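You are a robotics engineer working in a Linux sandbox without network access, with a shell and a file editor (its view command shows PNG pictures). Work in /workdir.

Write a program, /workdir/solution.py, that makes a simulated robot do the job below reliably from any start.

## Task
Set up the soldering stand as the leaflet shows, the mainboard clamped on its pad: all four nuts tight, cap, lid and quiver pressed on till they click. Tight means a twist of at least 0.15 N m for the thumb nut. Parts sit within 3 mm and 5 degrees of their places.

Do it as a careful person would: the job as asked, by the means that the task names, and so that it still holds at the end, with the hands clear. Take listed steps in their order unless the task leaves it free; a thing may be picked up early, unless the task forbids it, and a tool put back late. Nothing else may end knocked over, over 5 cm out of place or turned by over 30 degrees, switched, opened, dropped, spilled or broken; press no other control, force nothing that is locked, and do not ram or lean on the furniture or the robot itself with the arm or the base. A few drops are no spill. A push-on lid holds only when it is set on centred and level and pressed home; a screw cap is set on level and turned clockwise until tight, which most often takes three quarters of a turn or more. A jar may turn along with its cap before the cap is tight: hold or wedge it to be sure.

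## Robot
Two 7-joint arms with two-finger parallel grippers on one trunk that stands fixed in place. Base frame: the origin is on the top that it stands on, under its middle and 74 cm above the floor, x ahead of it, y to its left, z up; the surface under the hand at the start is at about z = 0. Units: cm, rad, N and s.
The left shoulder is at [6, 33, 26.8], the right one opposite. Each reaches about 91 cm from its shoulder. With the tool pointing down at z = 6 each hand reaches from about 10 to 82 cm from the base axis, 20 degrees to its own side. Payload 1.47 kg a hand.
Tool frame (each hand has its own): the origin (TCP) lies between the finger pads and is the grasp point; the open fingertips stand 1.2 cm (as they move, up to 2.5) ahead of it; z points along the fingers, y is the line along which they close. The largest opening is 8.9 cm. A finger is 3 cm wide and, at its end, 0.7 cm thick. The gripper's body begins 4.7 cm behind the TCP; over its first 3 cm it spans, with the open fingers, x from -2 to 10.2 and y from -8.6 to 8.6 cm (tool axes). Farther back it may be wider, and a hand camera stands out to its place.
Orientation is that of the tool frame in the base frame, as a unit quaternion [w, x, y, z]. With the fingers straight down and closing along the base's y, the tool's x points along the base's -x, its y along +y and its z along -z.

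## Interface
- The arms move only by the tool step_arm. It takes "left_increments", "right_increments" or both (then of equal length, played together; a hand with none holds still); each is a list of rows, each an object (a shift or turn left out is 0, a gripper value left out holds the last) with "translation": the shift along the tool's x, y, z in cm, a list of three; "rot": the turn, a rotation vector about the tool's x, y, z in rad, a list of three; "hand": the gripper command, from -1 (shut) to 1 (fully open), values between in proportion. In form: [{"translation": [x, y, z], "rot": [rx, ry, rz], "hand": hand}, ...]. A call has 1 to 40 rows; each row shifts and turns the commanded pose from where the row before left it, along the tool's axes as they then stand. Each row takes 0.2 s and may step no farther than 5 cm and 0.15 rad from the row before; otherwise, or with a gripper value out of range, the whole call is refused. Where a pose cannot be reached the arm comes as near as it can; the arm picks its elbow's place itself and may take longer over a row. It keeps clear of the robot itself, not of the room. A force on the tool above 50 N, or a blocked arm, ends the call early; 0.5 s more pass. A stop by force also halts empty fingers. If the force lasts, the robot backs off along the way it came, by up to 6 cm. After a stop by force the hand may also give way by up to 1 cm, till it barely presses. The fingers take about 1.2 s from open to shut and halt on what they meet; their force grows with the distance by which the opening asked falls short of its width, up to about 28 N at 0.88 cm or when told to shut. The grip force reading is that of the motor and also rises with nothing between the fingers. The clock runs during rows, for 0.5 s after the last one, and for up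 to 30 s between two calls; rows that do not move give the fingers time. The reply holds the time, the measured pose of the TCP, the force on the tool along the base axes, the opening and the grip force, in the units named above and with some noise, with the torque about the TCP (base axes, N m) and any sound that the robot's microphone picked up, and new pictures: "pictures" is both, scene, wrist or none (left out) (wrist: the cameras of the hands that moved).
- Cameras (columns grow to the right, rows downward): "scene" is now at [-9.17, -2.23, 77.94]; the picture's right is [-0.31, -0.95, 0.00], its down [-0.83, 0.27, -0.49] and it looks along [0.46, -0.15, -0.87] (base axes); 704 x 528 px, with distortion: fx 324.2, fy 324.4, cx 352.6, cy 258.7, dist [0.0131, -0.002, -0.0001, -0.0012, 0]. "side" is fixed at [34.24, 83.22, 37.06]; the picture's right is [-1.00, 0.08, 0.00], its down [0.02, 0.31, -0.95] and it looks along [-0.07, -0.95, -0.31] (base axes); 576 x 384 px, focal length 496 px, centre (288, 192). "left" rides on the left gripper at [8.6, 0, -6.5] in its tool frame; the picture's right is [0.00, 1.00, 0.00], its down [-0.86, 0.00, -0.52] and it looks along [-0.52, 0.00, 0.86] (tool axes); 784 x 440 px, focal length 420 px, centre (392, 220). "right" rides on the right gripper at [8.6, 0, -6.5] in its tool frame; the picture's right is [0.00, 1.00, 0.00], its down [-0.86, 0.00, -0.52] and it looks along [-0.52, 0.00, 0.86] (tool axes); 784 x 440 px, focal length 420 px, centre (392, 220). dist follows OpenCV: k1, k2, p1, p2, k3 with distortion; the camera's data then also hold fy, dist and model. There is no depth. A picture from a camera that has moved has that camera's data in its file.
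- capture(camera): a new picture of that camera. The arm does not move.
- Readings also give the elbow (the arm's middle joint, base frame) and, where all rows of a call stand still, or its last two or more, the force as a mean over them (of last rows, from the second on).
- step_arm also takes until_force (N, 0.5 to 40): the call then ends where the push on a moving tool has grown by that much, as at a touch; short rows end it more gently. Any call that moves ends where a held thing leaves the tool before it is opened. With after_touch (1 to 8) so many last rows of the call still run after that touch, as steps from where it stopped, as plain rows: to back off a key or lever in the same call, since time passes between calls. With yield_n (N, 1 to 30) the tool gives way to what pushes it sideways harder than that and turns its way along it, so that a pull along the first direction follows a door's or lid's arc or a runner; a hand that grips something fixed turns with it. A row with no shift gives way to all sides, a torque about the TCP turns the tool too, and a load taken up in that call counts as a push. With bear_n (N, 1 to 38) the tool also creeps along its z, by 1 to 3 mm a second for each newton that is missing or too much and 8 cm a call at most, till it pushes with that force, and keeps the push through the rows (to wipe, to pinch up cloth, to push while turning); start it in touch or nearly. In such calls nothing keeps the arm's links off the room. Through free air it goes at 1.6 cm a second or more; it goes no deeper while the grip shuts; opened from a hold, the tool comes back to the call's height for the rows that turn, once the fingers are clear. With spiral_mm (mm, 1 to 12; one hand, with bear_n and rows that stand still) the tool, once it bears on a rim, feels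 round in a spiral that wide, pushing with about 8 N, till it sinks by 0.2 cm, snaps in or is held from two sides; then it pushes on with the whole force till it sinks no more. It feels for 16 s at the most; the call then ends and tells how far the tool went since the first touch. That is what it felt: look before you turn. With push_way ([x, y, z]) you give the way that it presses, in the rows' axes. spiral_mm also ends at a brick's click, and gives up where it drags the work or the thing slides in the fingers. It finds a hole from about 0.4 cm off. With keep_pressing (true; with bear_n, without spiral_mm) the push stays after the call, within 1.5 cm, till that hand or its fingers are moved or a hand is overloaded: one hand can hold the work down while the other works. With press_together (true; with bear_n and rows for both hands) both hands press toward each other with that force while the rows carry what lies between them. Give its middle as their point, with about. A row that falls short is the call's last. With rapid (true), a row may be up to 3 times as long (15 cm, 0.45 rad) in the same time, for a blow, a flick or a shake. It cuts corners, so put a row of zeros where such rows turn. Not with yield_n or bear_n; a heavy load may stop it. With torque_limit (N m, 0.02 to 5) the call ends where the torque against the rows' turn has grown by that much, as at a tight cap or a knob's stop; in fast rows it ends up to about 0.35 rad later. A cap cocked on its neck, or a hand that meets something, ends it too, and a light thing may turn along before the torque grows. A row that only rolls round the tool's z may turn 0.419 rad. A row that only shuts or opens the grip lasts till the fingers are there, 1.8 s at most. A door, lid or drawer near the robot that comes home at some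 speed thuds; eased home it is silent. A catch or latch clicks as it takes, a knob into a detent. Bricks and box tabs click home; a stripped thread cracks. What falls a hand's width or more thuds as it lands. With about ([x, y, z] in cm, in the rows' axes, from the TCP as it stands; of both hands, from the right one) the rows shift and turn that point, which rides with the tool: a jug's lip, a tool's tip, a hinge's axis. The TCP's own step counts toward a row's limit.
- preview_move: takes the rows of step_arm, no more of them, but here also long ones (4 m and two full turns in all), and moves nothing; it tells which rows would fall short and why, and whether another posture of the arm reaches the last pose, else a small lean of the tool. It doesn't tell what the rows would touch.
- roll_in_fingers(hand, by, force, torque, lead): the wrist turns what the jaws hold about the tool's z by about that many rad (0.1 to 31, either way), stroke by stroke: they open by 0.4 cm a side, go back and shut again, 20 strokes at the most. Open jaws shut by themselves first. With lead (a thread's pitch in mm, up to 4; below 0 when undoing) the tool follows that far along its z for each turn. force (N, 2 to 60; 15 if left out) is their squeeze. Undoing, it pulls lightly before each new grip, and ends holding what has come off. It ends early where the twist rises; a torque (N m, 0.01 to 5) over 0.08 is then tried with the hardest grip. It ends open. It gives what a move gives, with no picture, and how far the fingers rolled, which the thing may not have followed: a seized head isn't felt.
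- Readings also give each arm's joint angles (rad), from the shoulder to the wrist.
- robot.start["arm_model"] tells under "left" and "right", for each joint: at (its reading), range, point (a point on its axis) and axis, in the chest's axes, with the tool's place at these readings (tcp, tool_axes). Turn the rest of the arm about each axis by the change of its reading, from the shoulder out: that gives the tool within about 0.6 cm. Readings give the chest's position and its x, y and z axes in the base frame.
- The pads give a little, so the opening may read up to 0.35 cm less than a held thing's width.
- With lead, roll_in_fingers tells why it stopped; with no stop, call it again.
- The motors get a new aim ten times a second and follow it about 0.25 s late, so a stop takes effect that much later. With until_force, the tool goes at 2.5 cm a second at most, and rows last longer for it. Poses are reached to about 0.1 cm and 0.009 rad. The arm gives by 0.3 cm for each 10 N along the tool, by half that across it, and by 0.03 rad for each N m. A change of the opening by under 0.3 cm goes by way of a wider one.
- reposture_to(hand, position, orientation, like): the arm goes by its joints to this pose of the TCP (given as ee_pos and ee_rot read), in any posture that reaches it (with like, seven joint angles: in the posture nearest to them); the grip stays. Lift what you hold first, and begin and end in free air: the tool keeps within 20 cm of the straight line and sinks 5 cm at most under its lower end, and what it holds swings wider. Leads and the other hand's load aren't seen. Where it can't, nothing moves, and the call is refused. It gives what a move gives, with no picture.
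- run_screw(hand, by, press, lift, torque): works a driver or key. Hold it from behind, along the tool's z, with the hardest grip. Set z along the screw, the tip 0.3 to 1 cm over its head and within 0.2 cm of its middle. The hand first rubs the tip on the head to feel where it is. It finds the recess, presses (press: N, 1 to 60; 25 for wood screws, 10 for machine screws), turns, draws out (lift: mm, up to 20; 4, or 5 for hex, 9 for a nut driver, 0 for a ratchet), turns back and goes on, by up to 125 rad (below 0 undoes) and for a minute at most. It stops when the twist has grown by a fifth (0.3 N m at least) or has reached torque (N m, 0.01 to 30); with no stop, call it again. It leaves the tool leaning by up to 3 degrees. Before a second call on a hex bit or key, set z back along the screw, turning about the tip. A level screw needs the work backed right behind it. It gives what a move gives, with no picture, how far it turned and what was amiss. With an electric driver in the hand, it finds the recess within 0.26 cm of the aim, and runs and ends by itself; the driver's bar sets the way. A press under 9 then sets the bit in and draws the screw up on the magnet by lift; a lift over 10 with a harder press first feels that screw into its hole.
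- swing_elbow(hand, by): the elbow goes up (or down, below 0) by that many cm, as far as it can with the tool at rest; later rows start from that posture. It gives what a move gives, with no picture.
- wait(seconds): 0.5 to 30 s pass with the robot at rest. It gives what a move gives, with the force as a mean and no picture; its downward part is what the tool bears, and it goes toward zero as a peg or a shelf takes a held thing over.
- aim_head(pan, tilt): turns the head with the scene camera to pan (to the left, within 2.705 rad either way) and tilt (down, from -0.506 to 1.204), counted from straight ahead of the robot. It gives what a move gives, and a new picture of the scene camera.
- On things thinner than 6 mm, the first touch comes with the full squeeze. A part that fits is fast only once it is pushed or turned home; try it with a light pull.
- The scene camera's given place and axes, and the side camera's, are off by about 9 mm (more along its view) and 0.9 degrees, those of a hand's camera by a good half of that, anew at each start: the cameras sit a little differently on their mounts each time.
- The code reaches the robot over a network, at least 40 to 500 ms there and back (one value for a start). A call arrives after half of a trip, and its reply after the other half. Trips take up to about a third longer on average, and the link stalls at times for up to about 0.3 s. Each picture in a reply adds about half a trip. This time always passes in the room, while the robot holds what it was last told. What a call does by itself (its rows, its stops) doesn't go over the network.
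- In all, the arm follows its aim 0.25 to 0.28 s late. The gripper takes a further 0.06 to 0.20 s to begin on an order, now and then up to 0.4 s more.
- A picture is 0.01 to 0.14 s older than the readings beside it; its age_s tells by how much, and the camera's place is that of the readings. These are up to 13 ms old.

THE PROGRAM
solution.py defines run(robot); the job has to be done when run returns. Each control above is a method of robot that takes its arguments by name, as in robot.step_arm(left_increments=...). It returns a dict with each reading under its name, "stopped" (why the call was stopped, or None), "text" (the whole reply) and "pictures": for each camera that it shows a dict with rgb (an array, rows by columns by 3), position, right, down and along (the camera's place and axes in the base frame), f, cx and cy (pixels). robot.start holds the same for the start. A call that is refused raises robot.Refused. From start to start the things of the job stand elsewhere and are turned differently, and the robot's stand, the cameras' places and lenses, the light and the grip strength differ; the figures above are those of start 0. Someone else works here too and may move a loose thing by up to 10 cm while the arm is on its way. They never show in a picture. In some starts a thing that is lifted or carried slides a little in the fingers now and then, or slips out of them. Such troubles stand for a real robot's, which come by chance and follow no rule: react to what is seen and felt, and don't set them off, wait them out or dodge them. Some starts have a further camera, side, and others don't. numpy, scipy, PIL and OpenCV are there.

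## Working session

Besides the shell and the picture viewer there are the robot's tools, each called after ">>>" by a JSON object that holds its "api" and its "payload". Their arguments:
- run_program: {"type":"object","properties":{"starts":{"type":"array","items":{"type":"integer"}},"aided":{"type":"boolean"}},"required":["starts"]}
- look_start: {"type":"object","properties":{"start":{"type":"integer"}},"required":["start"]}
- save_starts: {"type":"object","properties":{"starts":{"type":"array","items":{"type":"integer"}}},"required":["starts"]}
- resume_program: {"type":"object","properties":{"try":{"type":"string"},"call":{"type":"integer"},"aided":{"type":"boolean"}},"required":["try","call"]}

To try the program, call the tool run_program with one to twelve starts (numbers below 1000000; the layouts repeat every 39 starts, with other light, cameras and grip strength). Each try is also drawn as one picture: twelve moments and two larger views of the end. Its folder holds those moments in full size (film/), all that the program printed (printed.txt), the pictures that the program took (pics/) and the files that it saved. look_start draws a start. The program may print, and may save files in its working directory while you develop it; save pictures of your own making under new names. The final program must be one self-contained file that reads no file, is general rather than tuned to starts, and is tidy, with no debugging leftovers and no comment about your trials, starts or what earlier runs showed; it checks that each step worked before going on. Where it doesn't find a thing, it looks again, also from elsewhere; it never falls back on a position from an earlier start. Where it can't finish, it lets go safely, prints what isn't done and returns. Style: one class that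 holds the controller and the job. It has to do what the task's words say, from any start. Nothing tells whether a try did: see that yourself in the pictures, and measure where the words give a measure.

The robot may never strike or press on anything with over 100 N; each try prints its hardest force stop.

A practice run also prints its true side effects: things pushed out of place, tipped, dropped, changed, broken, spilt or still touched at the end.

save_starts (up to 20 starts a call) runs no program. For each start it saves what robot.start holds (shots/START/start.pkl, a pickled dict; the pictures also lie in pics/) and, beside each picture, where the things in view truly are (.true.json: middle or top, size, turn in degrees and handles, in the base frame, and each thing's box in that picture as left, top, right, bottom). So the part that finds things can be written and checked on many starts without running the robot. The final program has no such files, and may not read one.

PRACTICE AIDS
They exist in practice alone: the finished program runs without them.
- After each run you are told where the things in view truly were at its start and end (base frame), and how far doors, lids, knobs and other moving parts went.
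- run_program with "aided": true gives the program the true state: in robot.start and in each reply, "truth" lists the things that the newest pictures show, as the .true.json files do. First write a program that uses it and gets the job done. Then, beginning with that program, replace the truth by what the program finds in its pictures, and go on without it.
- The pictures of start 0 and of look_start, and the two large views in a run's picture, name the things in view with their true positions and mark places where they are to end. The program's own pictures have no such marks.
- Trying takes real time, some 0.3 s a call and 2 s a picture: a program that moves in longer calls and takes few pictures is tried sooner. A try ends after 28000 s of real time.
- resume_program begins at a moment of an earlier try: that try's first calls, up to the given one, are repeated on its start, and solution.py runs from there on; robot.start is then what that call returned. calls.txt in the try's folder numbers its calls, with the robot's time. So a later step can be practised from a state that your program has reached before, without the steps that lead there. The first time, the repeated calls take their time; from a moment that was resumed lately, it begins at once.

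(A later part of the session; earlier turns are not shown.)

```bash
cd /workdir; cat src/00_head.py src/10_parts.py
```

```text
"""Set up the soldering stand as its leaflet shows.

The head camera measures the room; the hand cameras find the parts by colour
and fit solid models to their edges.  Lengths are cm, angles rad, forces N, and
poses are 4 x 4 matrices in the robot's base frame unless said otherwise.
"""
from collections import namedtuple
from itertools import product
from types import SimpleNamespace

import cv2
import numpy as np
from scipy import ndimage
from scipy.spatial.transform import Rotation

ARMS = ("left", "right")
UP = np.array([0.0, 0.0, 1.0])


def frame(position=(0, 0, 0), turn=(0, 0, 0)):
    """Pose from a position and a rotation vector."""
    pose = np.eye(4)
    pose[:3, :3] = cv2.Rodrigues(np.array(turn, float))[0]
    pose[:3, 3] = position
    return pose


def inverse(pose):
    out = np.eye(4)
    out[:3, :3] = pose[:3, :3].T
    out[:3, 3] = -pose[:3, :3].T @ pose[:3, 3]
    return out


def carry(pose, points):
    return np.asarray(points, float) @ pose[:3, :3].T + pose[:3, 3]


def shifted(pose, shift):
    return frame(shift) @ pose


def turn_of(pose):
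    return Rotation.from_matrix(pose[:3, :3]).as_rotvec()


def unit(vector):
    return vector / (np.linalg.norm(vector, axis=-1, keepdims=True) + 1e-12)


def wrap(angle):
    return (angle + np.pi) % (2 * np.pi) - np.pi


def tilt_of(pose):
    return np.arccos(np.clip(pose[2, 2], -1, 1))


def yaw_of(pose):
    return np.arctan2(pose[1, 0] - pose[0, 1], pose[0, 0] + pose[1, 1])


def laid_flat(pose, height):
    return frame((*pose[:2, 3], height), UP * yaw_of(pose))


def spins(count):
    """So many even turns about z."""
    return np.array([frame(turn=2 * np.pi * k / count * UP) for k in range(count)])


def hand_down(position, yaw, lean=0.0):
    """Tool pose with the fingers down; a positive lean lifts the camera's side."""
    return frame(position, (0, 0, yaw)) @ frame(turn=(0, np.pi + lean, 0))


def fingertip(width):
    """How far the fingertips stand ahead of the TCP at this opening."""
    return np.sqrt(5.5 ** 2 - (width / 2 - 0.8) ** 2) - 2.98


# ---------------------------------------------------------------- the robot

OPEN = 8.88
CAMERA_LEAN = np.arctan2(0.5167, 0.8562)
CAMERA_MOUNT = (frame((8.62, 0, -6.55), (0, -CAMERA_LEAN, 0))
                @ frame(turn=(0, 0, np.pi / 2)))
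REST = (0.0, -0.5, 0.0, 1.65, 0.0, 2.0)
# Families of postures, by the angle of the third joint.  To reach near the shoulder the
# upper arm also leans back by a given angle, and the elbow folds out to the side.
SWIVELS = [(angle, None) for angle in (0.0, 0.5, -0.5, 1.0, -1.0)]
FOLDS = [(-1.3, back) for back in (-1.0, -1.25, -1.5)]

# Balls (x, y, z, radius) that cover the links.  Those of the arm are given by
# link for the upright arm, from the shoulder; those of the hand in tool axes.
LINK_BALLS = {
    2: [(0, 0, 12, 7.5), (0, 0, 21, 7.0)],
    3: [(5.25, 0, 29.3, 9.5)],
    4: [(-1, 0, 37, 7.5), (-2.5, 0, 46, 5.5), (-2.5, 0, 55, 6.0)],
    5: [(-2.5, 0, 63.6, 7.5)],
}
HAND_BALLS = np.array([
    (0, 0, -24.3, 5.5), (0, 0, -17.3, 4.5), (0, 0, -13, 4.3), (0, 0, -8.5, 3.8),
    (0, 6.3, -6, 2.4), (0, -6.3, -6, 2.4),
    (0, 3.5, -7.5, 2.5), (0, -3.5, -7.5, 2.5), (8.6, 0, -7, 2.5), (5.5, 0, -10, 2.5),
    (0, 4.5, -2.5, 1.8), (0, -4.5, -2.5, 1.8)], float)
# Capsules (from, to, radius): the foot and shoulder of each arm, and the head's column.
COLUMNS = np.array([(6, 33, 0, 6, 33, 20, 5.3), (6, 33, 24, 6, 33, 27, 7.5),
                    (6, -33, 0, 6, -33, 20, 5.3), (6, -33, 24, 6, -33, 27, 7.5),
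                    (0, 0, 0, 0, 0, 8, 7.0), (0, 0, 10, -14, 0, 75, 3.5)])
# The robot keeps each arm so much farther from these than the balls need; likewise
# either hand from the shoulders, and one arm from the other.
SELF_MARGINS = dict(left=(2.6, -1.0, 2.6, 4.5, 0.0, 0.0), right=(2.6, 4.5, 2.6, -1.0, 0.0, 0.0))
SHOULDER_MARGINS = (0.0, 1.0, 0.0, 1.0, 0.0, 0.0)
ARM_MARGIN = 4.0
# An easel leans back by this much for each cm of its height.
EASEL_SLOPE, EASEL_HEIGHT = 0.46, 32.0

BENCH_WIDTH = 116.0
SWEEPS = (0.0, -11.0, 9.0)
HOVER = 4.5
SLANTS = np.vstack([np.zeros(3), 0.4 * spins(12)[:, :3, 0], 0.8 * spins(12)[:, :3, 0]])
CARRY_HEIGHTS = (4.4, 5.8, 7.2, 9.0)
LIKELY, SURE = 0.4, 0.56
# A model is compared with a picture on so many cells each way, and slid across it by so many.
CELLS, SLIDE = 20, 9
FLOOR = np.stack(np.meshgrid(np.arange(-8, 100, 0.5), np.arange(-110, 110, 0.5), [0.0], indexing="ij"), -1)[:, :, 0]

# ------------------------------------------------------------- solid models

SOLID = np.dtype([("pose", float, (4, 4)), ("height", float), ("round", bool), ("half", float, 2),
                  ("hole", float, 2), ("paint", "U6"), ("skip", "U5"), ("shade", float, 2)])
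NOTHING = np.zeros(0, SOLID)


def solid(x, y, bottom, top, half, hole=0.0, paint="", skip="", shade=0, pose=np.eye(4)):
    """An upright tube (half is a radius) or box (half is a pair), maybe with a hole through it.

    skip names the edges that do not show: T, B and S for top, bottom and sides,
    t and b for those of the hole.  shade is 1 where the solid is lighter than what
    is around it and -1 where it is darker; a second figure tells the same of its hole.
    """
    return np.array([(pose @ frame((x, y, bottom)), top - bottom, np.ndim(half) == 0,
                      half, hole, paint, skip, shade)], SOLID)


def placed(solids, pose):
    out = solids.copy()
    out["pose"] = pose @ solids["pose"]
    return out


def joined(groups):
    return np.concatenate([NOTHING, *groups])


def ray_hits(solids, eye, rays, shrink=0.0):
    """How far along each ray each solid is met (solids by rays); inf for a miss."""
    turns = solids["pose"][:, :3, :3]
    start = (eye - solids["pose"][:, None, :3, 3]) @ turns
    (x, y, z), (u, v, w) = np.moveaxis(start, -1, 0), np.moveaxis(rays @ turns + 1e-9, -1, 0)
    flat = u * u + v * v
    nearest = -(x * u + y * v) / flat

    def span(half):
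        a, b = half[:, :1], half[:, 1:]
        square = nearest ** 2 - (x * x + y * y - a * a) / flat
        chord = np.sign(square) * np.sqrt(np.abs(square))
        across, along = np.abs(a / u), np.abs(b / v)
        return (np.where(solids["round"][:, None], nearest - chord, np.maximum(-x / u - across, -y / v - along)),
                np.where(solids["round"][:, None], nearest + chord, np.minimum(across - x / u, along - y / v)))

    low, high = (shrink - z) / w, (solids["height"][:, None] - shrink - z) / w
    enter, leave = span(solids["half"] - shrink)
    enter, leave = np.maximum(enter, np.minimum(low, high)), np.minimum(leave, np.maximum(low, high))
    opens, closes = span(solids["hole"] + shrink)
    enter = np.where((solids["hole"][:, :1] > 0) & (opens <= enter) & (enter < closes), closes, enter)
    return np.where((enter < leave) & (leave > 0), enter, np.inf)


def distance_to(solids, points):
    """Signed distance of each point from the nearest of the solids."""
    local = (points.reshape(-1, 3) - solids["pose"][:, None, :3, 3]) @ solids["pose"][:, :3, :3]
    x, y, z = np.abs(np.moveaxis(local, -1, 0) - np.outer(UP, solids["height"] / 2)[..., None])

    def corner(a, b):
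        return np.hypot(np.maximum(a, 0), np.maximum(b, 0)) + np.minimum(np.maximum(a, b), 0)

    side = np.where(solids["round"][:, None], np.hypot(x, y) - solids["half"][:, :1],
                    corner(x - solids["half"][:, :1], y - solids["half"][:, 1:]))
    return corner(side, z - solids["height"][:, None] / 2).min(0, initial=99.0).reshape(points.shape[:-1])


def rims(solids, spacing, every=False):
    """Points on the edges of solids, each with its edge's way and its way to the darker side."""
    found = [np.zeros((0, 3, 3))]
    for one in solids:
        for half, names, darker in zip((one["half"], one["hole"]), ("TB", "tb"), one["shade"] * [1, -1]):
            if half[0] == 0:
                continue
            if one["round"]:
                count = int(np.clip(2 * np.pi * half[0] / spacing, 12, 48))
                angles = 2 * np.pi * np.arange(count) / count
                out = np.c_[np.cos(angles), np.sin(angles), 0 * angles]
                ring = out * half[0]
            else:
                reach = 1.0 if every else 0.85
                sides = [(way, share) for way in ((1, 0), (0, 1), (-1, 0), (0, -1)) for share in
                         np.linspace(-reach, reach, int(np.clip(2 * half[abs(way[0])] / spacing, 4, 30)))]
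                out = np.array([(a, b, 0) for (a, b), _ in sides], float)
                ring = np.array([(a - b * s, b + a * s, 0) for (a, b), s in sides]) * [*half, 0]
            for name, level in zip(names, (one["height"], 0)):
                if every or name not in one["skip"]:
                    rows = np.stack([ring + level * UP, np.cross(UP, out), out * darker], 1)
                    found.append(carry_edges(one["pose"], rows))
    return np.concatenate(found)


def flanks(solids, eye, spacing):
    """As rims, for the upright edges and the outlines of tubes as seen from the eye."""
    found = [np.zeros((0, 3, 3))]
    for one in solids:
        if "S" in one["skip"] or one["height"] < 0.8:
            continue
        x, y, _ = carry(inverse(one["pose"]), eye)
        if one["round"]:
            angles = np.arctan2(y, x) + np.arccos(min(1.0, one["half"][0] / np.hypot(x, y))) * np.array([-1, 1])
            feet = np.c_[np.cos(angles), np.sin(angles), 0 * angles] * one["half"][0]
        else:
            feet = np.array([(1, 1, 0), (-1, 1, 0), (-1, -1, 0), (1, -1, 0)]) * [*one["half"], 0]
        levels = one["height"] * np.linspace(0.12, 0.88, int(np.clip(one["height"] / spacing, 3, 30)))
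        rows = np.zeros((len(levels), len(feet), 3, 3))
        rows[:, :, 0] = feet + levels[:, None, None] * UP
        rows[:, :, 1], rows[:, :, 2] = UP, unit(feet) * one["shade"][0] * one["round"]
        found.append(carry_edges(one["pose"], rows.reshape(-1, 3, 3)))
    return np.concatenate(found)


def outline_of(corners, level, spacing):
    """As rims, for a dark flat shape whose corners are given clockwise."""
    corners = np.c_[corners, np.full(len(corners), level)]
    found = []
    for start, end in zip(corners, np.roll(corners, -1, axis=0)):
        count, way = int(np.linalg.norm(end - start) / spacing) + 1, unit(end - start)
        found += [(start + (k + 0.5) / count * (end - start), way, np.cross(way, UP)) for k in range(count)]
    return np.array(found)


def carry_edges(pose, edges):
    out = edges @ pose[:3, :3].T
    out[:, 0] += pose[:3, 3]
    return out


def fingers(width, margin=0.0):
    """The fingers at an opening, in tool axes."""
    tip = fingertip(width)
    return joined(solid(0, side * (width + thick) / 2, -5.0, end + margin, (1.5 + margin, thick / 2 + margin))
                  for side in (-1, 1) for thick, end in ((0.7, tip), (1.3, tip - 2.2)))


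def hand_points(width):
    """Points on the fingers' ends and on the underside of the gripper's body, in tool axes."""
    tip = fingertip(width)
    ends = [(x, side * (width / 2 + out), tip - back) for x in np.linspace(-1.5, 1.5, 7) for side in (-1, 1)
            for back, thick in ((0, 0.7), (1.1, 0.7), (2.2, 1.25), (4.0, 1.4)) for out in (0, thick)]
    body = [(x, y, -4.7) for x in (-2, 0, 2) for y in np.linspace(-1, 1, 9) * (4.5 + width / 2.2)]
    body += [(x, y, -4.7) for x in (4, 6, 8, 10.2) for y in (-2.5, 0, 2.5)]
    body += [(x, y, z) for x in (-4.3, 4.3) for y in (-2, 0, 2) for z in (-11, -14)]
    return np.array(ends + body, float)


# ---------------------------------------------------------------- the things

# A colour is told by its logarithms, counted from the mat's: red and blue against
# green, cool (blue against red), light, and glint (light against its surroundings).
SOFTNESS = dict(red=0.06, blue=0.06, cool=0.04, light=0.2, glint=0.2)
PAINTS = {
    "mat": [dict(red=(-0.1, 0.09), blue=(-0.12, 0.1), light=(-0.8, 0.5))],
    "white": [dict(red=(0.11, 0.36), blue=(-0.05, 0.24), light=(0.25, 9))],
    "slate": [dict(red=(0.07, 0.3), blue=(0.08, 0.35), cool=(-0.05, 0.2), light=(-0.8, 0.5))],
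    "grey": [dict(red=(0.09, 0.26), cool=(-0.1, 0.1), light=(-0.25, 0.5))],
    "black": [dict(red=(-0.1, 0.45), blue=(-0.22, 0.3), light=(-9, -0.7)),
              dict(red=(0.1, 0.3), blue=(0.06, 0.25), light=(-9, -0.25))],
    "board": [dict(red=(-2, 0.6), blue=(0.08, 2), cool=(-0.09, 2), light=(-9, 0.4)), dict(light=(-9, -0.4))],
    "red": [dict(red=(0.7, 9), blue=(-0.5, 0.3))],
    "orange": [dict(red=(0.38, 9), blue=(-9, -0.08))],
    "gold": [dict(red=(0.25, 0.7), blue=(-9, -0.22)), dict(red=(0.11, 0.4), blue=(-9, 0.16), light=(0.45, 9), glint=(0.55, 9))],
    "yellow": [dict(red=(0.12, 0.43), blue=(-9, -0.55), light=(-0.4, 9))],
    "blue": [dict(red=(-9, 0.12), blue=(0.35, 9))],
    "green": [dict(red=(-9, -0.22), blue=(-9, -0.1))],
}
FEET = joined(solid(6, y, 0, 15, 7.7) for y in (33, -33))
BASE_TOP, TRAY_TOP = 1.0, 0.5
STUDS = [(-1.5 + x, y) for x in (-2.8, 2.8) for y in (-4.0, 4.0)]
STUD_TOP = 3.25
SPINDLE, TIN_WELL, POT_WELL = (-11.035, 3.248), (-11.0, -3.8), (6.8, 3.4)
WIPER_WELL, QUIVER_WELL = (7.0, -4.0), (12.2, 3.0)
QUIVER_TUBE = frame((0, 0.59, 1.65), (np.radians(25), 0, 0))


Grip = namedtuple("Grip", "width height reaches spin leans offsets",
                  defaults=(0.0, (0, 10, -10, 20, -20, 30), (0.0, 0.7, -0.7)))
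Grip.__doc__ = """How a part is held: across a width, at a height on its axis, the fingertips reaching so far
past that point; the fingers' turn about the axis, leans (degrees) and sideways offsets to choose from."""


def kind(name, solids, area, fold=0, count=1, tips=(0,), lies=0.25, grips=(), reversible=False, rack=(), drawn=(),
         play=0.0):
    """A kind of thing, made of solids in its own frame; the first bears the paint it is found by.

    area is that of this paint from above, fold how often the thing looks the same in a
    turn about its z (0 if round), tips are the ways it may have tipped over (degrees
    about x, or about x and y), lies is the height of the tray or rack it lies on, and
    play how far it may lean over in its seat.
    """
    solids = joined(solids)
    hull = rims(solids, 0.4, every=True)[:, 0]
    middle = carry(solids["pose"][0], UP * solids["height"][0] / 2)
    size = np.linalg.norm(hull - middle, axis=1).max()
    spacing = np.clip(size / 12, 0.12, 0.55)
    rests = []
    for tip in tips:
        tipped = frame(turn=np.radians(np.r_[tip, 0, 0][:3]))
        step = 10 if fold or size > 5 else 360 if abs(tipped[2, 2]) > 0.99 else 24
        for yaw in np.radians(np.arange(0, 360 / max(fold, 1), step)):
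            rest = frame(turn=yaw * UP) @ tipped
            rests.append(shifted(rest, -UP * carry(rest, hull)[:, 2].min()))
    bulky = [one for k, one in enumerate(solids) if k == 0 or (one["height"] > 0.3 and one["half"].min() > 0.5)]
    cores = np.array([carry(one["pose"], spins(8)[:, :3, 0] * [*np.maximum(0.6 * one["half"], (one["half"] + one["hole"]) / 2), 0]
                            + UP * one["height"] / 2) for one in bulky])
    same = spins(fold or 24)
    if reversible:
        same = np.concatenate([same, same @ frame(UP * hull[:, 2].max(), (np.pi, 0, 0))])
    return SimpleNamespace(name=name, solids=solids, area=area, fold=fold, count=count, lies=lies, grips=grips, play=play,
                           reversible=reversible, rack=joined(rack), hull=hull, cores=cores, middle=middle, size=size,
                           spacing=spacing, rests=rests, same=same, rims=np.concatenate([rims(solids, spacing), *drawn]),
                           paints=[paint for paint in dict.fromkeys(solids["paint"]) if paint])


def wall(place, height, half, thick):
    return solid(*place, BASE_TOP, BASE_TOP + height, half, np.subtract(half, thick), "slate", "BbS", 1)


BASE = kind("base", [
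    solid(0, 0, 0, BASE_TOP, (14.5, 7), paint="slate", skip="S"),
    wall((-1.5, 0), 0.25, (4.45, 3.15), 0.15), wall(TIN_WELL, 0.5, 2.3, 0.23), wall(POT_WELL, 0.5, 2.8, 0.345),
    wall(WIPER_WELL, 0.48, (2.46, 1.865), 0.165), wall(QUIVER_WELL, 0.57, (1.7, 1.7), 0.235),
    solid(*SPINDLE, BASE_TOP, 4.0, 0.83, skip="B", shade=1), solid(*SPINDLE, 4.0, 4.7, 0.43, skip="B", shade=1),
    *[solid(*stud, BASE_TOP, STUD_TOP, 0.3, skip="BT", shade=1) for stud in STUDS]], area=410, fold=1, lies=0.0)
TRAYS = [kind("tray", [solid(0, 0, 0, TRAY_TOP, (14, half), paint="white", skip="BS", shade=1)],
              area=500, fold=2, count=2, lies=0.0) for half in (9.5, 10.0)]
PAD = kind("pad", [
    solid(0, 0, 0, 0.73, (4.19, 2.9), paint="red", skip="S"),
    *[solid(x, 0, 0.73, 0.98, (0.255, 1.96), paint="red", skip="TBS") for x in (-3.52, 3.52)],
    *[solid(x, y, 0.73, 0.98, (0.85, 0.19), paint="red", skip="TBS") for x in (-2.31, 2.31) for y in (-2.6, 2.6)]],
    area=50, fold=2, grips=[Grip(5.8, 0.6, (0.38, 0.27, 0.15), offsets=(0.0, 0.7, -0.7, 1.5, -1.5, 2.3, -2.3)),
                            Grip(8.38, 0.6, (0.3,), np.pi / 2, (0,), (0.0,))])
BOARD_EDGE = [(-3.06, 2.07), (2.8, 1.97), (2.79, 2.23), (3.14, 2.23), (2.89, -1.64), (2.46, -1.8), (2.4, -2.13),
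              (-1.0, -2.09), (-1.11, -1.37), (-1.68, -1.37), (-1.72, -1.85), (-2.64, -1.83), (-2.72, -1.42),
              (-3.12, -1.37), (-3.1, -0.92), (-2.96, -0.85)]
BOARD = kind("mainboard", [
    solid(0, 0, -0.22, -0.12, (2.95, 2.0), paint="board", skip="TBS"),
    solid(-0.136, -0.66, -0.12, -0.118, (0.376, 0.376), skip="BS", shade=1),
    solid(-0.6, 0.71, -0.12, 0.03, (0.556, 0.565), skip="BS"), solid(-1.92, 0.58, -0.12, 0.035, (0.655, 0.765), skip="BS"),
    solid(1.1, -1.74, -0.12, 0.21, (0.35, 0.575), skip="BS"), solid(0.79, 1.73, -0.12, 0.175, (0.6, 0.235), skip="BS")],
    area=24, fold=1, lies=1.3, grips=[Grip(4.3, -0.15, (0.5, 0.35, -0.02), spin, (0, 10, -10, 20, -20, 30, -30, 40), (0.0, 0.7, -0.7, 1.2, -1.2))
                                     for spin in (0, np.pi)],
    rack=[solid(0, 0, -1.0, -0.22, (2.0, 1.2))], drawn=[outline_of(BOARD_EDGE, -0.12, 0.25)])
BAR = kind("bar", [
    solid(0, 0, 0, 0.5, (0.68, 5.0), paint="grey", skip="S"),
    *[solid(0, y, 0.48, 0.5, 0.38, skip="BS", shade=-1) for y in (-4, 4)]],
    area=14, fold=2, count=2, lies=1.3, reversible=True, grips=[Grip(1.36, 0.25, (0.45, 0.15), np.pi / 2)],
    rack=[solid(0, y, -0.8, 0, (3.5, 0.4)) for y in (-2.1, 2.1)])
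SPACER = kind("spacer", [solid(0, 0, 0, 1.045, 0.695, 0.355, "black", "b", (0, 1))],
              area=1.8, count=4, tips=(0, 90), reversible=True,
              grips=[Grip(1.4, 0.6, (0.35, 0.15, 0.03, -0.08), 0.0, (0, 10, -10, 15, -15, 20, -20, 30), (0.0, 0.35, -0.35, 0.9, -0.9))])
NUT = kind("nut", [
    solid(0, 0, 0.4, 1.3, 1.08, 0.31, "gold", "b", (0, 1)), solid(0, 0, 0, 0.4, 0.65, 0.31, "gold", "Tt")],
    area=3.8, count=4, tips=(0, 40, 90, 180), grips=[Grip(2.16, 0.85, (0.55, 0.25), 0.0, (0,), (0.0,))])
TIN = kind("tin", [
    solid(0, 0, 1.0, 1.69, 1.87, paint="orange"), solid(0, 0, 0, 1.0, 1.81, paint="orange", skip="T"),
    solid(0, 0, 1.68, 1.692, 1.61, 0, "white", "BS", 1)], area=12, tips=(0, 90), grips=[Grip(3.74, 1.3, (0.6, 0.4))])
REEL = kind("reel", [
    solid(0, 0, 2.53, 2.68, 2.62, 0.96, "blue", "bB"), solid(0, 0, 0, 0.15, 2.62, 0.96, "blue", "tbT"),
    solid(0, 0, 0.15, 2.53, 2.27, 0.96, skip="TBtb")],
    area=22, tips=(0, 90), reversible=True, grips=[Grip(5.24, 1.6, (1.2, 0.7, 0.2))])
CAP = kind("cap", [solid(0, 0, 0, 1.19, 1.28, paint="black")],
           area=5.8, tips=(0, 90), grips=[Grip(2.56, 0.7, (0.45, 0.2))])
WIPER = kind("wiper", [solid(0, 0, 0, 1.3, (2.18, 1.585), paint="yellow")], area=15.5, fold=2,
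             grips=[Grip(3.2, 1.0, (0.35, 0.25)), Grip(4.4, 1.0, (0.35, 0.25), np.pi / 2)])
POT = kind("pot", [
    solid(0, 0, 1.9, 2.2, 1.9, paint="gold", skip="TBS"), solid(0, 0, 0, 2.1, 2.39, 1.93, skip="tb"),
    solid(0, 0, 2.1, 2.8, 2.16, 1.93, skip="Bb")], area=10, grips=[Grip(4.8, 1.5, (0.7, 0.4))])
LID = kind("lid", [
    solid(0, 0, 0, 1.0, 2.495, 2.2, "black", "tb"), solid(0, 0, 0.7, 0.75, 2.3, 1.3, "black", "TBSb"),
    solid(0, 0, 0.75, 1.0, 2.3, 1.53, "black", "TBSb")], area=19, tips=(0, 180), grips=[Grip(4.99, 0.6, (0.4, 0.2))])
QUIVER = kind("quiver", [
    solid(0, 0, 0, 1.74, (1.375, 1.375), paint="black"), solid(0, 0, -0.4, 5.6, 0.95, 0.57, skip="Bb", pose=QUIVER_TUBE)],
    area=4, fold=1, tips=(0, 79, -90, -113, (0, 93), (0, -93)),
    grips=[Grip(1.9, 3.3, (1.1, 0.6), spin) for spin in (-np.pi / 2, np.pi / 2)]
    + [Grip(2.75, 1.3, (0.5, 0.3), spin) for spin in (0, np.pi, -np.pi / 2, np.pi / 2)])
IRON = kind("iron", [
    solid(0, 0, 5.2, 16.6, 0.755, paint="green", skip="T"), solid(0, 0, 16.6, 17.2, 0.6, paint="green", skip="BS"),
    solid(0, 0, 0.9, 5.2, 0.19, skip="TB"), solid(0, 0, 0, 0.9, 0.08, skip="TBS")], area=18, tips=(90,), lies=1.35,
    grips=[Grip(1.5, 11.4, (0.6, 0.3, 0.1, -0.2, -0.45), 0.0, (-35, -42, -50, -60, -75, -90, 60, 75), (0.0,))],
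    rack=[solid(0, 0, z - 0.5, z + 0.5, 1.4) for z in (8.05, 14.8)], play=0.7)
# The order in which they are looked for: what is found hides its own pixels from the later ones.
KINDS = [BASE, TRAYS[0], PAD, REEL, WIPER, IRON, TIN, POT, BOARD, BAR, LID, CAP, NUT, SPACER, QUIVER]

Seat = namedtuple("Seat", "kind pose entry drop fix stop", defaults=(0.0, None, -0.3))
Seat.__doc__ = """A part's place on the base: how far above it the part begins to go in, from how far
above it may be let go, what fastens it, and how far above it the hand stops if it feels nothing."""
# A nut runs down its stud by so many rad, at this pitch (mm), and is tightened to this torque (N m).
NUT_RUN, NUT_PITCH, NUT_TORQUE = 38.0, 1.0, 0.25
# Nearer than this to its shoulder an arm turns a nut in strokes of so many rad.
ROLL_SPAN, SHORT_STROKE = 22.0, 0.8
ROLL_COST = 3.0
QUIVER_SEAT = frame((*QUIVER_WELL, BASE_TOP))
SEATS = [
    Seat(PAD, frame((-1.5, 0, BASE_TOP)), 0.25, 0.12),
    Seat(BOARD, frame((-1.5, 0, 1.97)), 0.75, 0.75),
    *[Seat(SPACER, frame((*stud, BASE_TOP)), STUD_TOP - BASE_TOP, 0.9) for stud in STUDS],
    *[Seat(BAR, frame((x, 0, 2.05)), STUD_TOP - 2.05, 0.5) for x, _ in STUDS[::2]],
    *[Seat(NUT, frame((*stud, 2.55)), STUD_TOP - 2.55, fix="screw") for stud in STUDS],
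    Seat(TIN, frame((*TIN_WELL, BASE_TOP)), 0.48),
    Seat(REEL, frame((*SPINDLE, BASE_TOP)), 3.7),
    Seat(CAP, frame((*SPINDLE, 4.06)), 0.65, fix="click"),
    Seat(WIPER, frame((*WIPER_WELL, BASE_TOP)), 0.46),
    Seat(POT, frame((*POT_WELL, BASE_TOP)), 0.5),
    Seat(LID, frame((*POT_WELL, 3.21)), 0.6, fix="click"),
    Seat(QUIVER, QUIVER_SEAT, 0.6, fix="click"),
    # The iron slides the last bit by itself: pressed in, it would lever the quiver off.
    Seat(IRON, QUIVER_SEAT @ QUIVER_TUBE @ frame((0, 0, 0.25)), 5.35, 0.9, stop=0.55),
]
```

```bash
cd /workdir; cat src/20_motion.py
```

```text
class SolderingStand:
    """The controller of both arms and the job they do."""

    def __init__(self, robot):
        self.robot = robot
        self.now = robot.start
        self.chains = {arm: self.read_chain(arm) for arm in ARMS}
        for arm in ARMS:
            self.chains[arm].parked = self.balls(arm, np.r_[REST, 0])
        self.room = self.mat = self.base = None
        self.trays = self.racks = NOTHING
        self.offset = {arm: np.zeros(3) for arm in ARMS}
        self.mount = {arm: np.eye(4) for arm in ARMS}
        self.standoffs = {arm: [] for arm in ARMS}
        self.calibrated = set()
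        self.tint = {}
        self.things = []
        self.load = {arm: np.zeros((0, 3)) for arm in ARMS}
        self.held = self.grasp = None
        self.base_checked = False
        self.fallen = set()
        self.aim = {}
        self.trail = {arm: [] for arm in ARMS}
        self.level, self.skyline = 0.0, 8.5
        self.shunned = []
        self.sounds = []

    # ------------------------------------------------------------ kinematics

    def read_chain(self, arm):
        """Joint axes, tool pose and covering balls of the upright arm."""
        model = self.robot.start["arm_model"][arm]
        moved = frame(self.robot.start["chest position"])
        points, axes = [], []
        for point, axis, angle in zip(model["point"], model["axis"], model["at"]):
            axis = unit(np.array(axis, float))
            points.append(carry(moved, point))
            axes.append(moved[:3, :3] @ axis)
            moved = moved @ frame(point, -angle * axis) @ frame(-np.array(point))
        tool = frame(model["tcp"], Rotation.from_matrix(np.transpose(model["tool_axes"])).as_rotvec())
        tool = moved @ tool
        balls = {link: np.array(rows, float) + [*points[0], 0] for link, rows in LINK_BALLS.items()}
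        balls[7] = np.c_[carry(tool, HAND_BALLS[:, :3]), HAND_BALLS[:, 3]]
        limits = np.array(model["range"]) + [0.05, -0.05]
        # The wrist is never to bend back, toward the bench, nor to fold up on the forearm.
        limits[5] = 0.1, 2.75
        return SimpleNamespace(points=np.array(points), axes=np.array(axes), tool=tool, balls=balls, limits=limits)

    def links(self, arm, joints):
        """How each link has moved from the upright arm."""
        chain = self.chains[arm]
        moved = [np.eye(4)]
        for point, axis, angle in zip(chain.points, chain.axes, joints):
            step = frame(turn=angle * axis)
            step[:3, 3] = point - step[:3, :3] @ point
            moved.append(moved[-1] @ step)
        return np.array(moved)

    def tool_at(self, arm, joints):
        return self.links(arm, joints)[7] @ self.chains[arm].tool

    def span(self, arm, poses):
        """How far out from an arm's shoulder the tool is."""
        return np.linalg.norm(poses[..., :2, 3] - self.chains[arm].points[0, :2], axis=-1)

    def balls(self, arm, joints):
        moved = self.links(arm, joints)
        return np.vstack([np.c_[carry(moved[link], rows[:, :3]), rows[:, 3]]
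                          for link, rows in self.chains[arm].balls.items()])

    def seed(self, arm, pose, swivel, back):
        """Rough elbow-up joints for a pose."""
        chain = self.chains[arm]
        wrist = carry(pose, (0, 0, -24.7)) - chain.points[0]
        stretch = np.clip(np.hypot(*wrist[:2]) / 60, 0.2, 1.1)
        joints = np.array([np.arctan2(wrist[1], wrist[0]) * chain.axes[0, 2] - swivel, 1.7 * stretch - 1.1,
                           swivel, 3.3 - 1.9 * stretch, 0, 0.9, 0])
        if back:
            joints[[1, 3, 4, 5]] = back, 3.0, swivel, 1.2
        joints[6] = (yaw_of(inverse(self.tool_at(arm, joints)) @ pose)
                     * np.sign(chain.axes[6] @ chain.tool[:3, 2]))
        return joints

    def solve(self, arm, pose, seed, held=None):
        """Joints near the seed that give a tool pose, or None; one of them may be held as it is."""
        chain = self.chains[arm]
        joints = np.array(seed, float)
        free = np.arange(7) != held
        for _ in range(20):
            moved = self.links(arm, joints)
            tool = moved[7] @ chain.tool
            error = np.r_[pose[:3, 3] - tool[:3, 3], 30 * turn_of(pose @ inverse(tool))]
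            if np.abs(error).max() < 0.01:
                joints[::2] = wrap(joints[::2])
                return joints if ((joints > chain.limits[:, 0]) & (joints < chain.limits[:, 1])).all() else None
            axes = np.einsum("nij,nj->ni", moved[:7, :3, :3], chain.axes)
            points = np.einsum("nij,nj->ni", moved[:7, :3, :3], chain.points) + moved[:7, :3, 3]
            rates = np.c_[np.cross(axes, tool[:3, 3] - points), 30 * axes][free].T
            step = np.linalg.solve(rates.T @ rates + 0.5 * np.eye(free.sum()), rates.T @ error)
            joints[free] += step / max(1.0, np.abs(step).max() / 0.5)
        return None

    # -------------------------------------------------------------- clearance

    def room_gap(self, points):
        """Distance of points from the walls and the easels."""
        x, y, z = np.moveaxis(points, -1, 0)
        gap = np.minimum(self.room.back - x, y - self.room.right)
        for front, low, high in self.room.easels:
            ahead = (front + EASEL_SLOPE * z - x) / np.hypot(1, EASEL_SLOPE)
            outside = np.stack([ahead, np.maximum(low - y, y - high), z - EASEL_HEIGHT])
            gap = np.minimum(gap, np.linalg.norm(np.maximum(outside, 0), axis=0)
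                             + np.minimum(outside.max(0), 0))
        return gap

    @staticmethod
    def column_gap(points, margins=0.0):
        off, along = points[..., None, :] - COLUMNS[:, :3], COLUMNS[:, 3:6] - COLUMNS[:, :3]
        share = np.clip((off * along).sum(-1) / (along ** 2).sum(1), 0, 1)
        return (np.linalg.norm(off - share[..., None] * along, axis=-1) - COLUMNS[:, 6] - margins).min(-1)

    def clearance(self, arm, joints, parked=False):
        """Least distance of the arm from the room, the things and the other arm, as it is or parked."""
        balls = self.balls(arm, joints)
        points, radii = balls[:, :3], balls[:, 3]
        other = self.other(arm)
        theirs = self.chains[other].parked if parked else self.balls(other, self.joints(other))
        gaps = [np.linalg.norm(points[:, None] - theirs[:, :3], axis=2) - theirs[:, 3] - radii[:, None] - ARM_MARGIN,
                self.column_gap(points[2:], SELF_MARGINS[arm]) - radii[2:],
                self.column_gap(points[-len(HAND_BALLS):], SHOULDER_MARGINS) - HAND_BALLS[:, 3],
                points[:, 2] - radii + np.where(radii < 5, 1.0, -0.5)]
        if self.room:
            gaps.append(self.room_gap(points) - radii)
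        low = (radii > 4.4) & (points[:, 2] - radii < self.skyline + 2)
        if low.any():
            gaps.append(distance_to(self.obstacles(), points[low]) - radii[low])
        return min(gap.min() for gap in gaps)

    @staticmethod
    def cramped(joints):
        """Whether the arm, leaning back or folded up with its elbow turned inward, would meet the robot's body."""
        _, back, swivel, fold = joints[:4]
        return (back < -0.95 and swivel > 0.2) or (swivel > -0.3 and fold > 3.06 - 0.1 * max(swivel, 0.0))

    def posture(self, arm, poses):
        """Joints for each of some poses near each other, in the clearest posture; and its clearance."""
        best, gap = None, 0.0
        spans = [np.linalg.norm(carry(pose, (0, 0, -24.7)) - self.chains[arm].points[0]) for pose in poses]
        for swivel, back in SWIVELS * int(max(spans) < 75) + FOLDS * int(min(spans) < 24):
            way = [self.solve(arm, poses[-1], self.seed(arm, poses[-1], swivel, back), 1 if back else 2)]
            while way[0] is not None and len(way) < len(poses):
                way.insert(0, self.solve(arm, poses[-1 - len(way)], way[0]))
            if way[0] is not None and np.abs(np.diff(way, axis=0)).max(initial=0) < 2.2 and not any(map(self.cramped, way)):
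                least = min(self.clearance(arm, joints, parked=True) for joints in way)
                least = min(least, 1.0) if back else least
                if least > gap + (0 if best is None else 0.7):
                    best, gap = way, least
                if gap > 1.5:
                    break
        return best, gap

    def underside(self, arm, pose):
        """The height of the lowest point of the fingers and their load."""
        return pose[2, 3] + (self.load[arm] @ pose[2, :3]).min(initial=-2.8)

    def headroom(self, arm, pose):
        """How far the tool and its load are above the height at which they pass over everything."""
        return self.underside(arm, pose) - self.skyline - 2.7

    def way_is_free(self, arm, start, end, floor, need):
        """Whether the joints may go straight from start to end, with no less headroom than floor."""
        shares = np.linspace(0, 1, 4 + int(10 * np.abs(end - start).max()))[1:]
        for share in np.r_[shares[::3], shares[1::3], shares[2::3]]:
            joints = start + share * (end - start)
            tool = self.tool_at(arm, joints)
            lowest = min(self.headroom(arm, tool), self.balls(arm, joints)[:, 2].min() - self.skyline - 5.5)
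            if lowest < floor or self.clearance(arm, joints) < need:
                return False
            load = carry(tool, self.load[arm])
            if len(load) and min(self.room_gap(load).min(), self.column_gap(load).min()) < need:
                return False
        return True

    def route(self, arm, start, end):
        """Postures to pass on a free way from start to end, or None."""
        floor = min(-2.0, *(self.headroom(arm, self.tool_at(arm, q)) - 1.0 for q in (start, end)))
        need = min(1.0, *(self.clearance(arm, q) - 0.3 for q in (start, end)))
        if self.way_is_free(arm, start, end, floor, need):
            return [end]
        dice = np.random.default_rng(0)
        trees = [[[start]], [[end]]]
        for attempt in range(600):
            grown, facing = trees[attempt % 2], trees[1 - attempt % 2]
            detour = dice.normal(size=7) * (0.15 + attempt / 600) * [1, 1, 0.3, 1, 0, 0.3, 1]
            detour[5] -= detour[1] + detour[3]
            aim = np.clip(start + dice.random() * (end - start) + detour, *self.chains[arm].limits.T)
            branch = min(grown, key=lambda way: np.abs(way[-1] - aim).sum())
            if not self.way_is_free(arm, branch[-1], aim, floor, need):
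                continue
            grown.append(branch + [aim])
            for twig in (facing[0], min(facing, key=lambda way: np.abs(way[-1] - aim).sum())):
                if self.way_is_free(arm, aim, twig[-1], floor, need):
                    way = grown[-1] + twig[::-1]
                    return self.shortened(arm, way[::-1] if attempt % 2 else way, floor, need)
        return None

    def shortened(self, arm, way, floor, need):
        kept, at = [], 0
        while at < len(way) - 1:
            at = next(k for k in range(len(way) - 1, at, -1)
                      if k == at + 1 or self.way_is_free(arm, way[at], way[k], floor, need))
            kept.append(way[at])
        return kept

    def level_legs(self, arm, start, end, splits=4):
        """Postures to pass from start to end, so that the load neither sags nor rises on the way."""
        middle = (start + end) / 2
        sag = np.dot([self.underside(arm, self.tool_at(arm, q)) for q in (start, middle, end)], [0.5, -1, 0.5])
        if -1.5 < sag < 0.7 or np.abs(end - start).max() < 0.2 or not splits:
            return [end]
        levelled = self.solve(arm, shifted(self.tool_at(arm, middle), UP * sag), middle)
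        if levelled is None or np.abs(levelled - middle).max() > 1.0:
            return [end]
        return self.level_legs(arm, start, levelled, splits - 1) + self.level_legs(arm, levelled, end, splits - 1)

    def passes_over(self, arm, start, end, solids):
        """Whether the hand and its load clear some solids, and any flat thing, on a straight way by the joints."""
        tools = np.array([self.tool_at(arm, q) for q in np.linspace(start, end, 3 + int(50 * np.abs(end - start).max()))])
        points = np.vstack([hand_points(self.width(arm)), self.load[arm]])
        points = points @ tools[:, :3, :3].transpose(0, 2, 1) + tools[:, None, :3, 3]
        points = points[points[..., 2] < self.skyline + 2]
        return points[:, 2].min(initial=9) > 3.4 and distance_to(solids, points).min(initial=9) > 1.3

    def low_route(self, arm, poses):
        """The lowest free way for a load to above the first of some poses: the poses at its ends, and its legs."""
        quivers = [thing for thing in self.things if thing.kind is QUIVER]
        solids = joined([self.obstacles()] + [solid(*thing.pose[:2, 3], 0, 7.3, 5.0) for thing in quivers
                                              if thing is not self.held and not thing.seat])
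        for height in CARRY_HEIGHTS if quivers else ():
            first, last = (shifted(pose, UP * max(0.0, height - self.underside(arm, pose)))
                           for pose in (self.pose(arm), poses[0]))
            start, (postures, _) = self.solve(arm, first, self.joints(arm)), self.posture(arm, [last, *poses])
            if start is None or postures is None:
                continue
            way = [start, *self.level_legs(arm, start, postures[0])]
            need = min(1.0, *(self.clearance(arm, q) - 0.3 for q in (start, way[-1])))
            if all(self.way_is_free(arm, *leg, -np.inf, need) and self.passes_over(arm, *leg, solids)
                   for leg in zip(way, way[1:])):
                return first, last, way[1:]
        return None

    # ----------------------------------------------------------------- moving

    @staticmethod
    def other(arm):
        return ARMS[1 - ARMS.index(arm)]

    def joints(self, arm):
        return np.array(self.now[arm + "_joint angles"], float)

    def width(self, arm):
        return self.now[arm + "_width"]

    def pose(self, arm):
        """The tool's pose, in the frame in which its camera is placed."""
        w, x, y, z = self.now[arm + "_ee_rot"]
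        return frame(self.now[arm + "_ee_pos"] + self.offset[arm],
                     Rotation.from_quat([x, y, z, w]).as_rotvec())

    def order(self, control, **arguments):
        """Call one of the robot's controls; a refusal counts as a stop."""
        try:
            self.now = getattr(self.robot, control)(**arguments)
        except self.robot.Refused as refusal:
            self.now = dict(self.now, stopped=f"refused: {refusal}", pictures={}, heard=None)
        self.sounds += [self.now["heard"]] if self.now.get("heard") else []
        if "pop" in (self.now.get("heard") or ""):
            self.note_pop()
        if self.now["stopped"] or "bear_n" in arguments or "torque" in arguments:
            self.aim = {}
        if self.held and ("left the tool" in (self.now["stopped"] or "")
                          or self.width(self.grasp.arm) < self.grasp.width - 0.6):
            self.note_fall()
        return self.now

    def note_pop(self):
        """Take it that the clicked part nearest to a hand has come loose."""
        clicked = [thing for thing in self.things if thing.seat and thing.seat.fix == "click"]
        if clicked:
            thing = min(clicked, key=lambda thing: min(
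                np.linalg.norm(self.pose(arm)[:2, 3] - thing.pose[:2, 3]) + self.pose(arm)[2, 3] for arm in ARMS))
            thing.seat, thing.fast = None, False

    def note_fall(self):
        """Take it that the held part now lies below the hand."""
        thing, arm = self.held, self.grasp.arm
        pose = self.pose(arm) @ inverse(self.grasp.hold)
        hull = carry(pose, thing.kind.hull)
        thing.pose = shifted(pose, UP * (self.ground(hull.mean(0), self.obstacles()) - hull[:, 2].min()))
        thing.seen, thing.score, thing.misses = False, LIKELY, max(0, thing.misses - 1)
        self.fallen.add(thing.kind.name)
        self.note("FELL", thing.kind.name, thing.pose[:3, 3].round(1), "from", round(hull[:, 2].min(), 1))
        self.unload(arm)

    def rows(self, start, end, stride=3.0):
        """Rows that lead the tool straight from one pose to another."""
        change = inverse(start) @ end
        turn = turn_of(change)
        count = int(max(np.linalg.norm(change[:3, 3]) / stride, np.linalg.norm(turn) / 0.12)) + 1
        return [{"translation": (change[:3, 3] @ frame(turn=turn * i / count)[:3, :3] / count).tolist(),
                 "rot": (turn / count).tolist()} for i in range(count)]

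    def play(self, arm, rows, **options):
        for first in range(0, len(rows), 40):
            self.order("step_arm", **{arm + "_increments": rows[first:first + 40]}, **options)
            if self.now["stopped"]:
                break
        return self.now

    def move(self, arm, pose, stride=3.0, **options):
        """A short straight move, counted from the pose that the arm was last told where that is known."""
        start = self.aim.get(arm, self.pose(arm))
        self.aim[arm] = pose
        self.play(arm, self.rows(start, pose, stride), **options)
        if np.linalg.norm((self.pose(arm) - pose)[:3, 3]) > 0.6:
            self.aim = {}
        return self.now

    def overhead(self, arm, pose, more=0.0):
        """Where the tool passes over everything: straight above a pose, or slanting off the columns near it."""
        ways = max(0.0, more - self.headroom(arm, pose)) * (UP + SLANTS)
        balls = carry(pose, HAND_BALLS[:, :3]) + ways[:, None]
        gaps = (self.column_gap(balls) - HAND_BALLS[:, 3]).min(1)
        way = ways[np.argmax(np.minimum(gaps, 8.0) - 0.2 * np.linalg.norm(ways[:, :2], axis=1))]
        if way[:2].any() and self.hand_gap([shifted(pose, share * way) for share in (0.2, 0.4, 0.6)], OPEN * 0.7,
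                                           self.obstacles(near=pose[:3, 3], feet=False)).min() < 1.5:
            way = ways[0]
        return shifted(pose, way)

    def rise(self, arm, more=0.0):
        if self.headroom(arm, self.pose(arm)) < more - 1.0:
            self.move(arm, self.overhead(arm, self.pose(arm), more))

    def swing(self, arm, joints):
        """Go straight by the joints to a posture, in legs that are nearly straight for the tool."""
        start = self.joints(arm)
        ends = [self.tool_at(arm, q)[:3, 3] for q in (start, (start + joints) / 2, joints)]
        if np.linalg.norm(ends[1] - (ends[0] + ends[2]) / 2) > 12 or ends[1][2] < min(ends[0][2], ends[2][2]) - 3:
            return self.swing(arm, (start + joints) / 2) and self.swing(arm, joints)
        pose = self.tool_at(arm, joints)
        x, y, z, w = Rotation.from_matrix(pose[:3, :3]).as_quat().tolist()
        self.order("reposture_to", hand=arm, position=pose[:3, 3].tolist(),
                   orientation=[w, x, y, z], like=joints.tolist())
        if self.now["stopped"]:
            return False
        self.aim[arm] = shifted(pose, self.offset[arm])
        self.trail[arm] = [] if self.parked(arm) else self.trail[arm] + [start, self.joints(arm)]
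        return np.abs(self.joints(arm) - joints).max() < 0.5

    def assume(self, arm, joints):
        """Go by a free way to a posture, anew from wherever a leg ends otherwise than planned."""
        for _ in range(2):
            way = self.route(arm, self.joints(arm), joints)
            if way and all(self.swing(arm, leg) for leg in way):
                return True
            if way is None or self.now["stopped"]:
                break
        return False

    def travel(self, arm, *poses, pictures="none"):
        """Bring the tool to the first pose, in a posture that suits all; tells whether it got there."""
        self.park(self.other(arm))
        held = self.held
        if self.approach(arm, poses, pictures):
            return True
        self.shunned += [(arm, poses[-1])] * (self.held is held)
        return False

    def approach(self, arm, poses, pictures):
        held = self.held
        low = held and self.low_route(arm, poses)
        if low:
            first, high, legs = low
            if first[2, 3] > self.pose(arm)[2, 3] + 0.3:
                self.move(arm, first)
            there = self.held and all(self.swing(arm, leg) for leg in legs)
        if not low or (self.held and not there):
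            high = self.overhead(arm, poses[0])
            postures, _ = self.posture(arm, [high, *poses])
            if postures is None:
                return False
            self.rise(arm)
            there = self.held is held and self.assume(arm, postures[0])
        if there and high[2, 3] > poses[0][2, 3] + 0.05:
            self.move(arm, poses[0], pictures=pictures)
        return bool(there) and not self.now["stopped"] and np.linalg.norm((self.pose(arm) - poses[0])[:3, 3]) < 1.0

    def parked(self, arm):
        return np.abs(self.joints(arm)[:6] - REST).max() < 0.15

    def park(self, arm):
        """Raise the arm over its own base, where it is in nobody's way."""
        if self.parked(arm):
            return True
        rest = np.r_[REST, np.clip(self.joints(arm)[6], -2.9, 2.9)]
        self.rise(arm)
        if self.assume(arm, rest):
            return True
        # Where no new way is open, the arm backs out along the one it came by.
        for joints in self.trail[arm][:-9:-1]:
            if np.abs(joints - self.joints(arm)).max() > 0.1 and self.swing(arm, joints) and self.assume(arm, rest):
                return True
        self.rise(arm, 20.0)
        return self.assume(arm, rest)

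    def grip(self, arm, width, **options):
        """Bring the fingers to an opening, or shut them on what is between them."""
        return self.play(arm, [{"hand": float(np.clip(2 * width / OPEN - 1, -1, 1))}], **options)

    # ---------------------------------------------------------------- the room

    def measure_room(self):
        """Find the two walls and the easels from where the green mat ends."""
        self.mat = np.zeros(FLOOR.shape[:2], bool)
        for pan in (0.45, -0.45):
            self.mat |= self.mat_in(self.order("aim_head", pan=pan, tilt=1.0)["pictures"]["scene"])
        self.room = self.room_from(self.mat)

    @staticmethod
    def mat_in(picture):
        """Which points of the floor grid the head camera shows as mat."""
        axes = np.array([picture["right"], picture["down"], picture["along"]])
        local = (FLOOR.reshape(-1, 3) - picture["position"]) @ axes.T
        lens = np.array([[picture["f"], 0, picture["cx"]],
                         [0, picture.get("fy", picture["f"]), picture["cy"]], [0, 0, 1.0]])
        local[:, 2] = np.maximum(local[:, 2], 0.3 * np.linalg.norm(local, axis=1))
        pixels = cv2.projectPoints(local, np.zeros(3), np.zeros(3), lens,
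                                   np.array(picture.get("dist", np.zeros(5)), float))[0]
        pixels = pixels.reshape(*FLOOR.shape[:2], 2).astype(np.float32)
        image = cv2.remap(cv2.GaussianBlur(picture["rgb"].astype(np.float32), (0, 0), 0.9),
                          pixels[..., 0], pixels[..., 1], cv2.INTER_LINEAR)
        logs = np.log(image + 2)
        tint = logs[..., [0, 2]] - logs[..., 1:2]
        near = (FLOOR[..., 0] < 50) & (np.abs(FLOOR[..., 1]) < 50) & (image[..., 1] > 10)
        green = near & (tint.sum(-1) < np.percentile(tint[near].sum(-1), 40))
        mat = np.linalg.norm(tint - np.median(tint[green], axis=0), axis=-1) < 0.11
        mat &= np.abs(logs[..., 1] - np.median(logs[green, 1])) < 0.55
        return ndimage.binary_opening(mat, np.ones((4, 4)))

    @staticmethod
    def room_from(mat):
        xs, ys = FLOOR[:, 0, 0], FLOOR[0, :, 1]
        labels, _ = ndimage.label(mat)
        sizes = np.bincount(labels.ravel())
        mat = mat & (sizes[labels] > 400)
        back = xs[np.flatnonzero(mat.sum(1) > 20).max()]
        right = ys[np.flatnonzero(mat.sum(0) > 30).min()]
        row = np.searchsorted(xs, back - 14)
        covered, _ = ndimage.label(~mat[row - 2:row + 20].any(0) & (ys > right))
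        easels = []
        for (span,) in ndimage.find_objects(covered):
            if span.stop - span.start < 40:
                continue
            fronts = [xs[np.flatnonzero(column).max()] for column in mat[:row, span].T if column.any()]
            if not fronts:
                continue
            front = max(np.percentile(fronts, 60), back - 27)
            edge = np.searchsorted(xs, front + 2.0)
            sides = np.flatnonzero(~mat[edge:edge + 3, span].any(0)) + span.start
            easels.append((front, ys[sides.min()], ys[sides.max()]))
        return SimpleNamespace(back=back, right=right, easels=easels)
```

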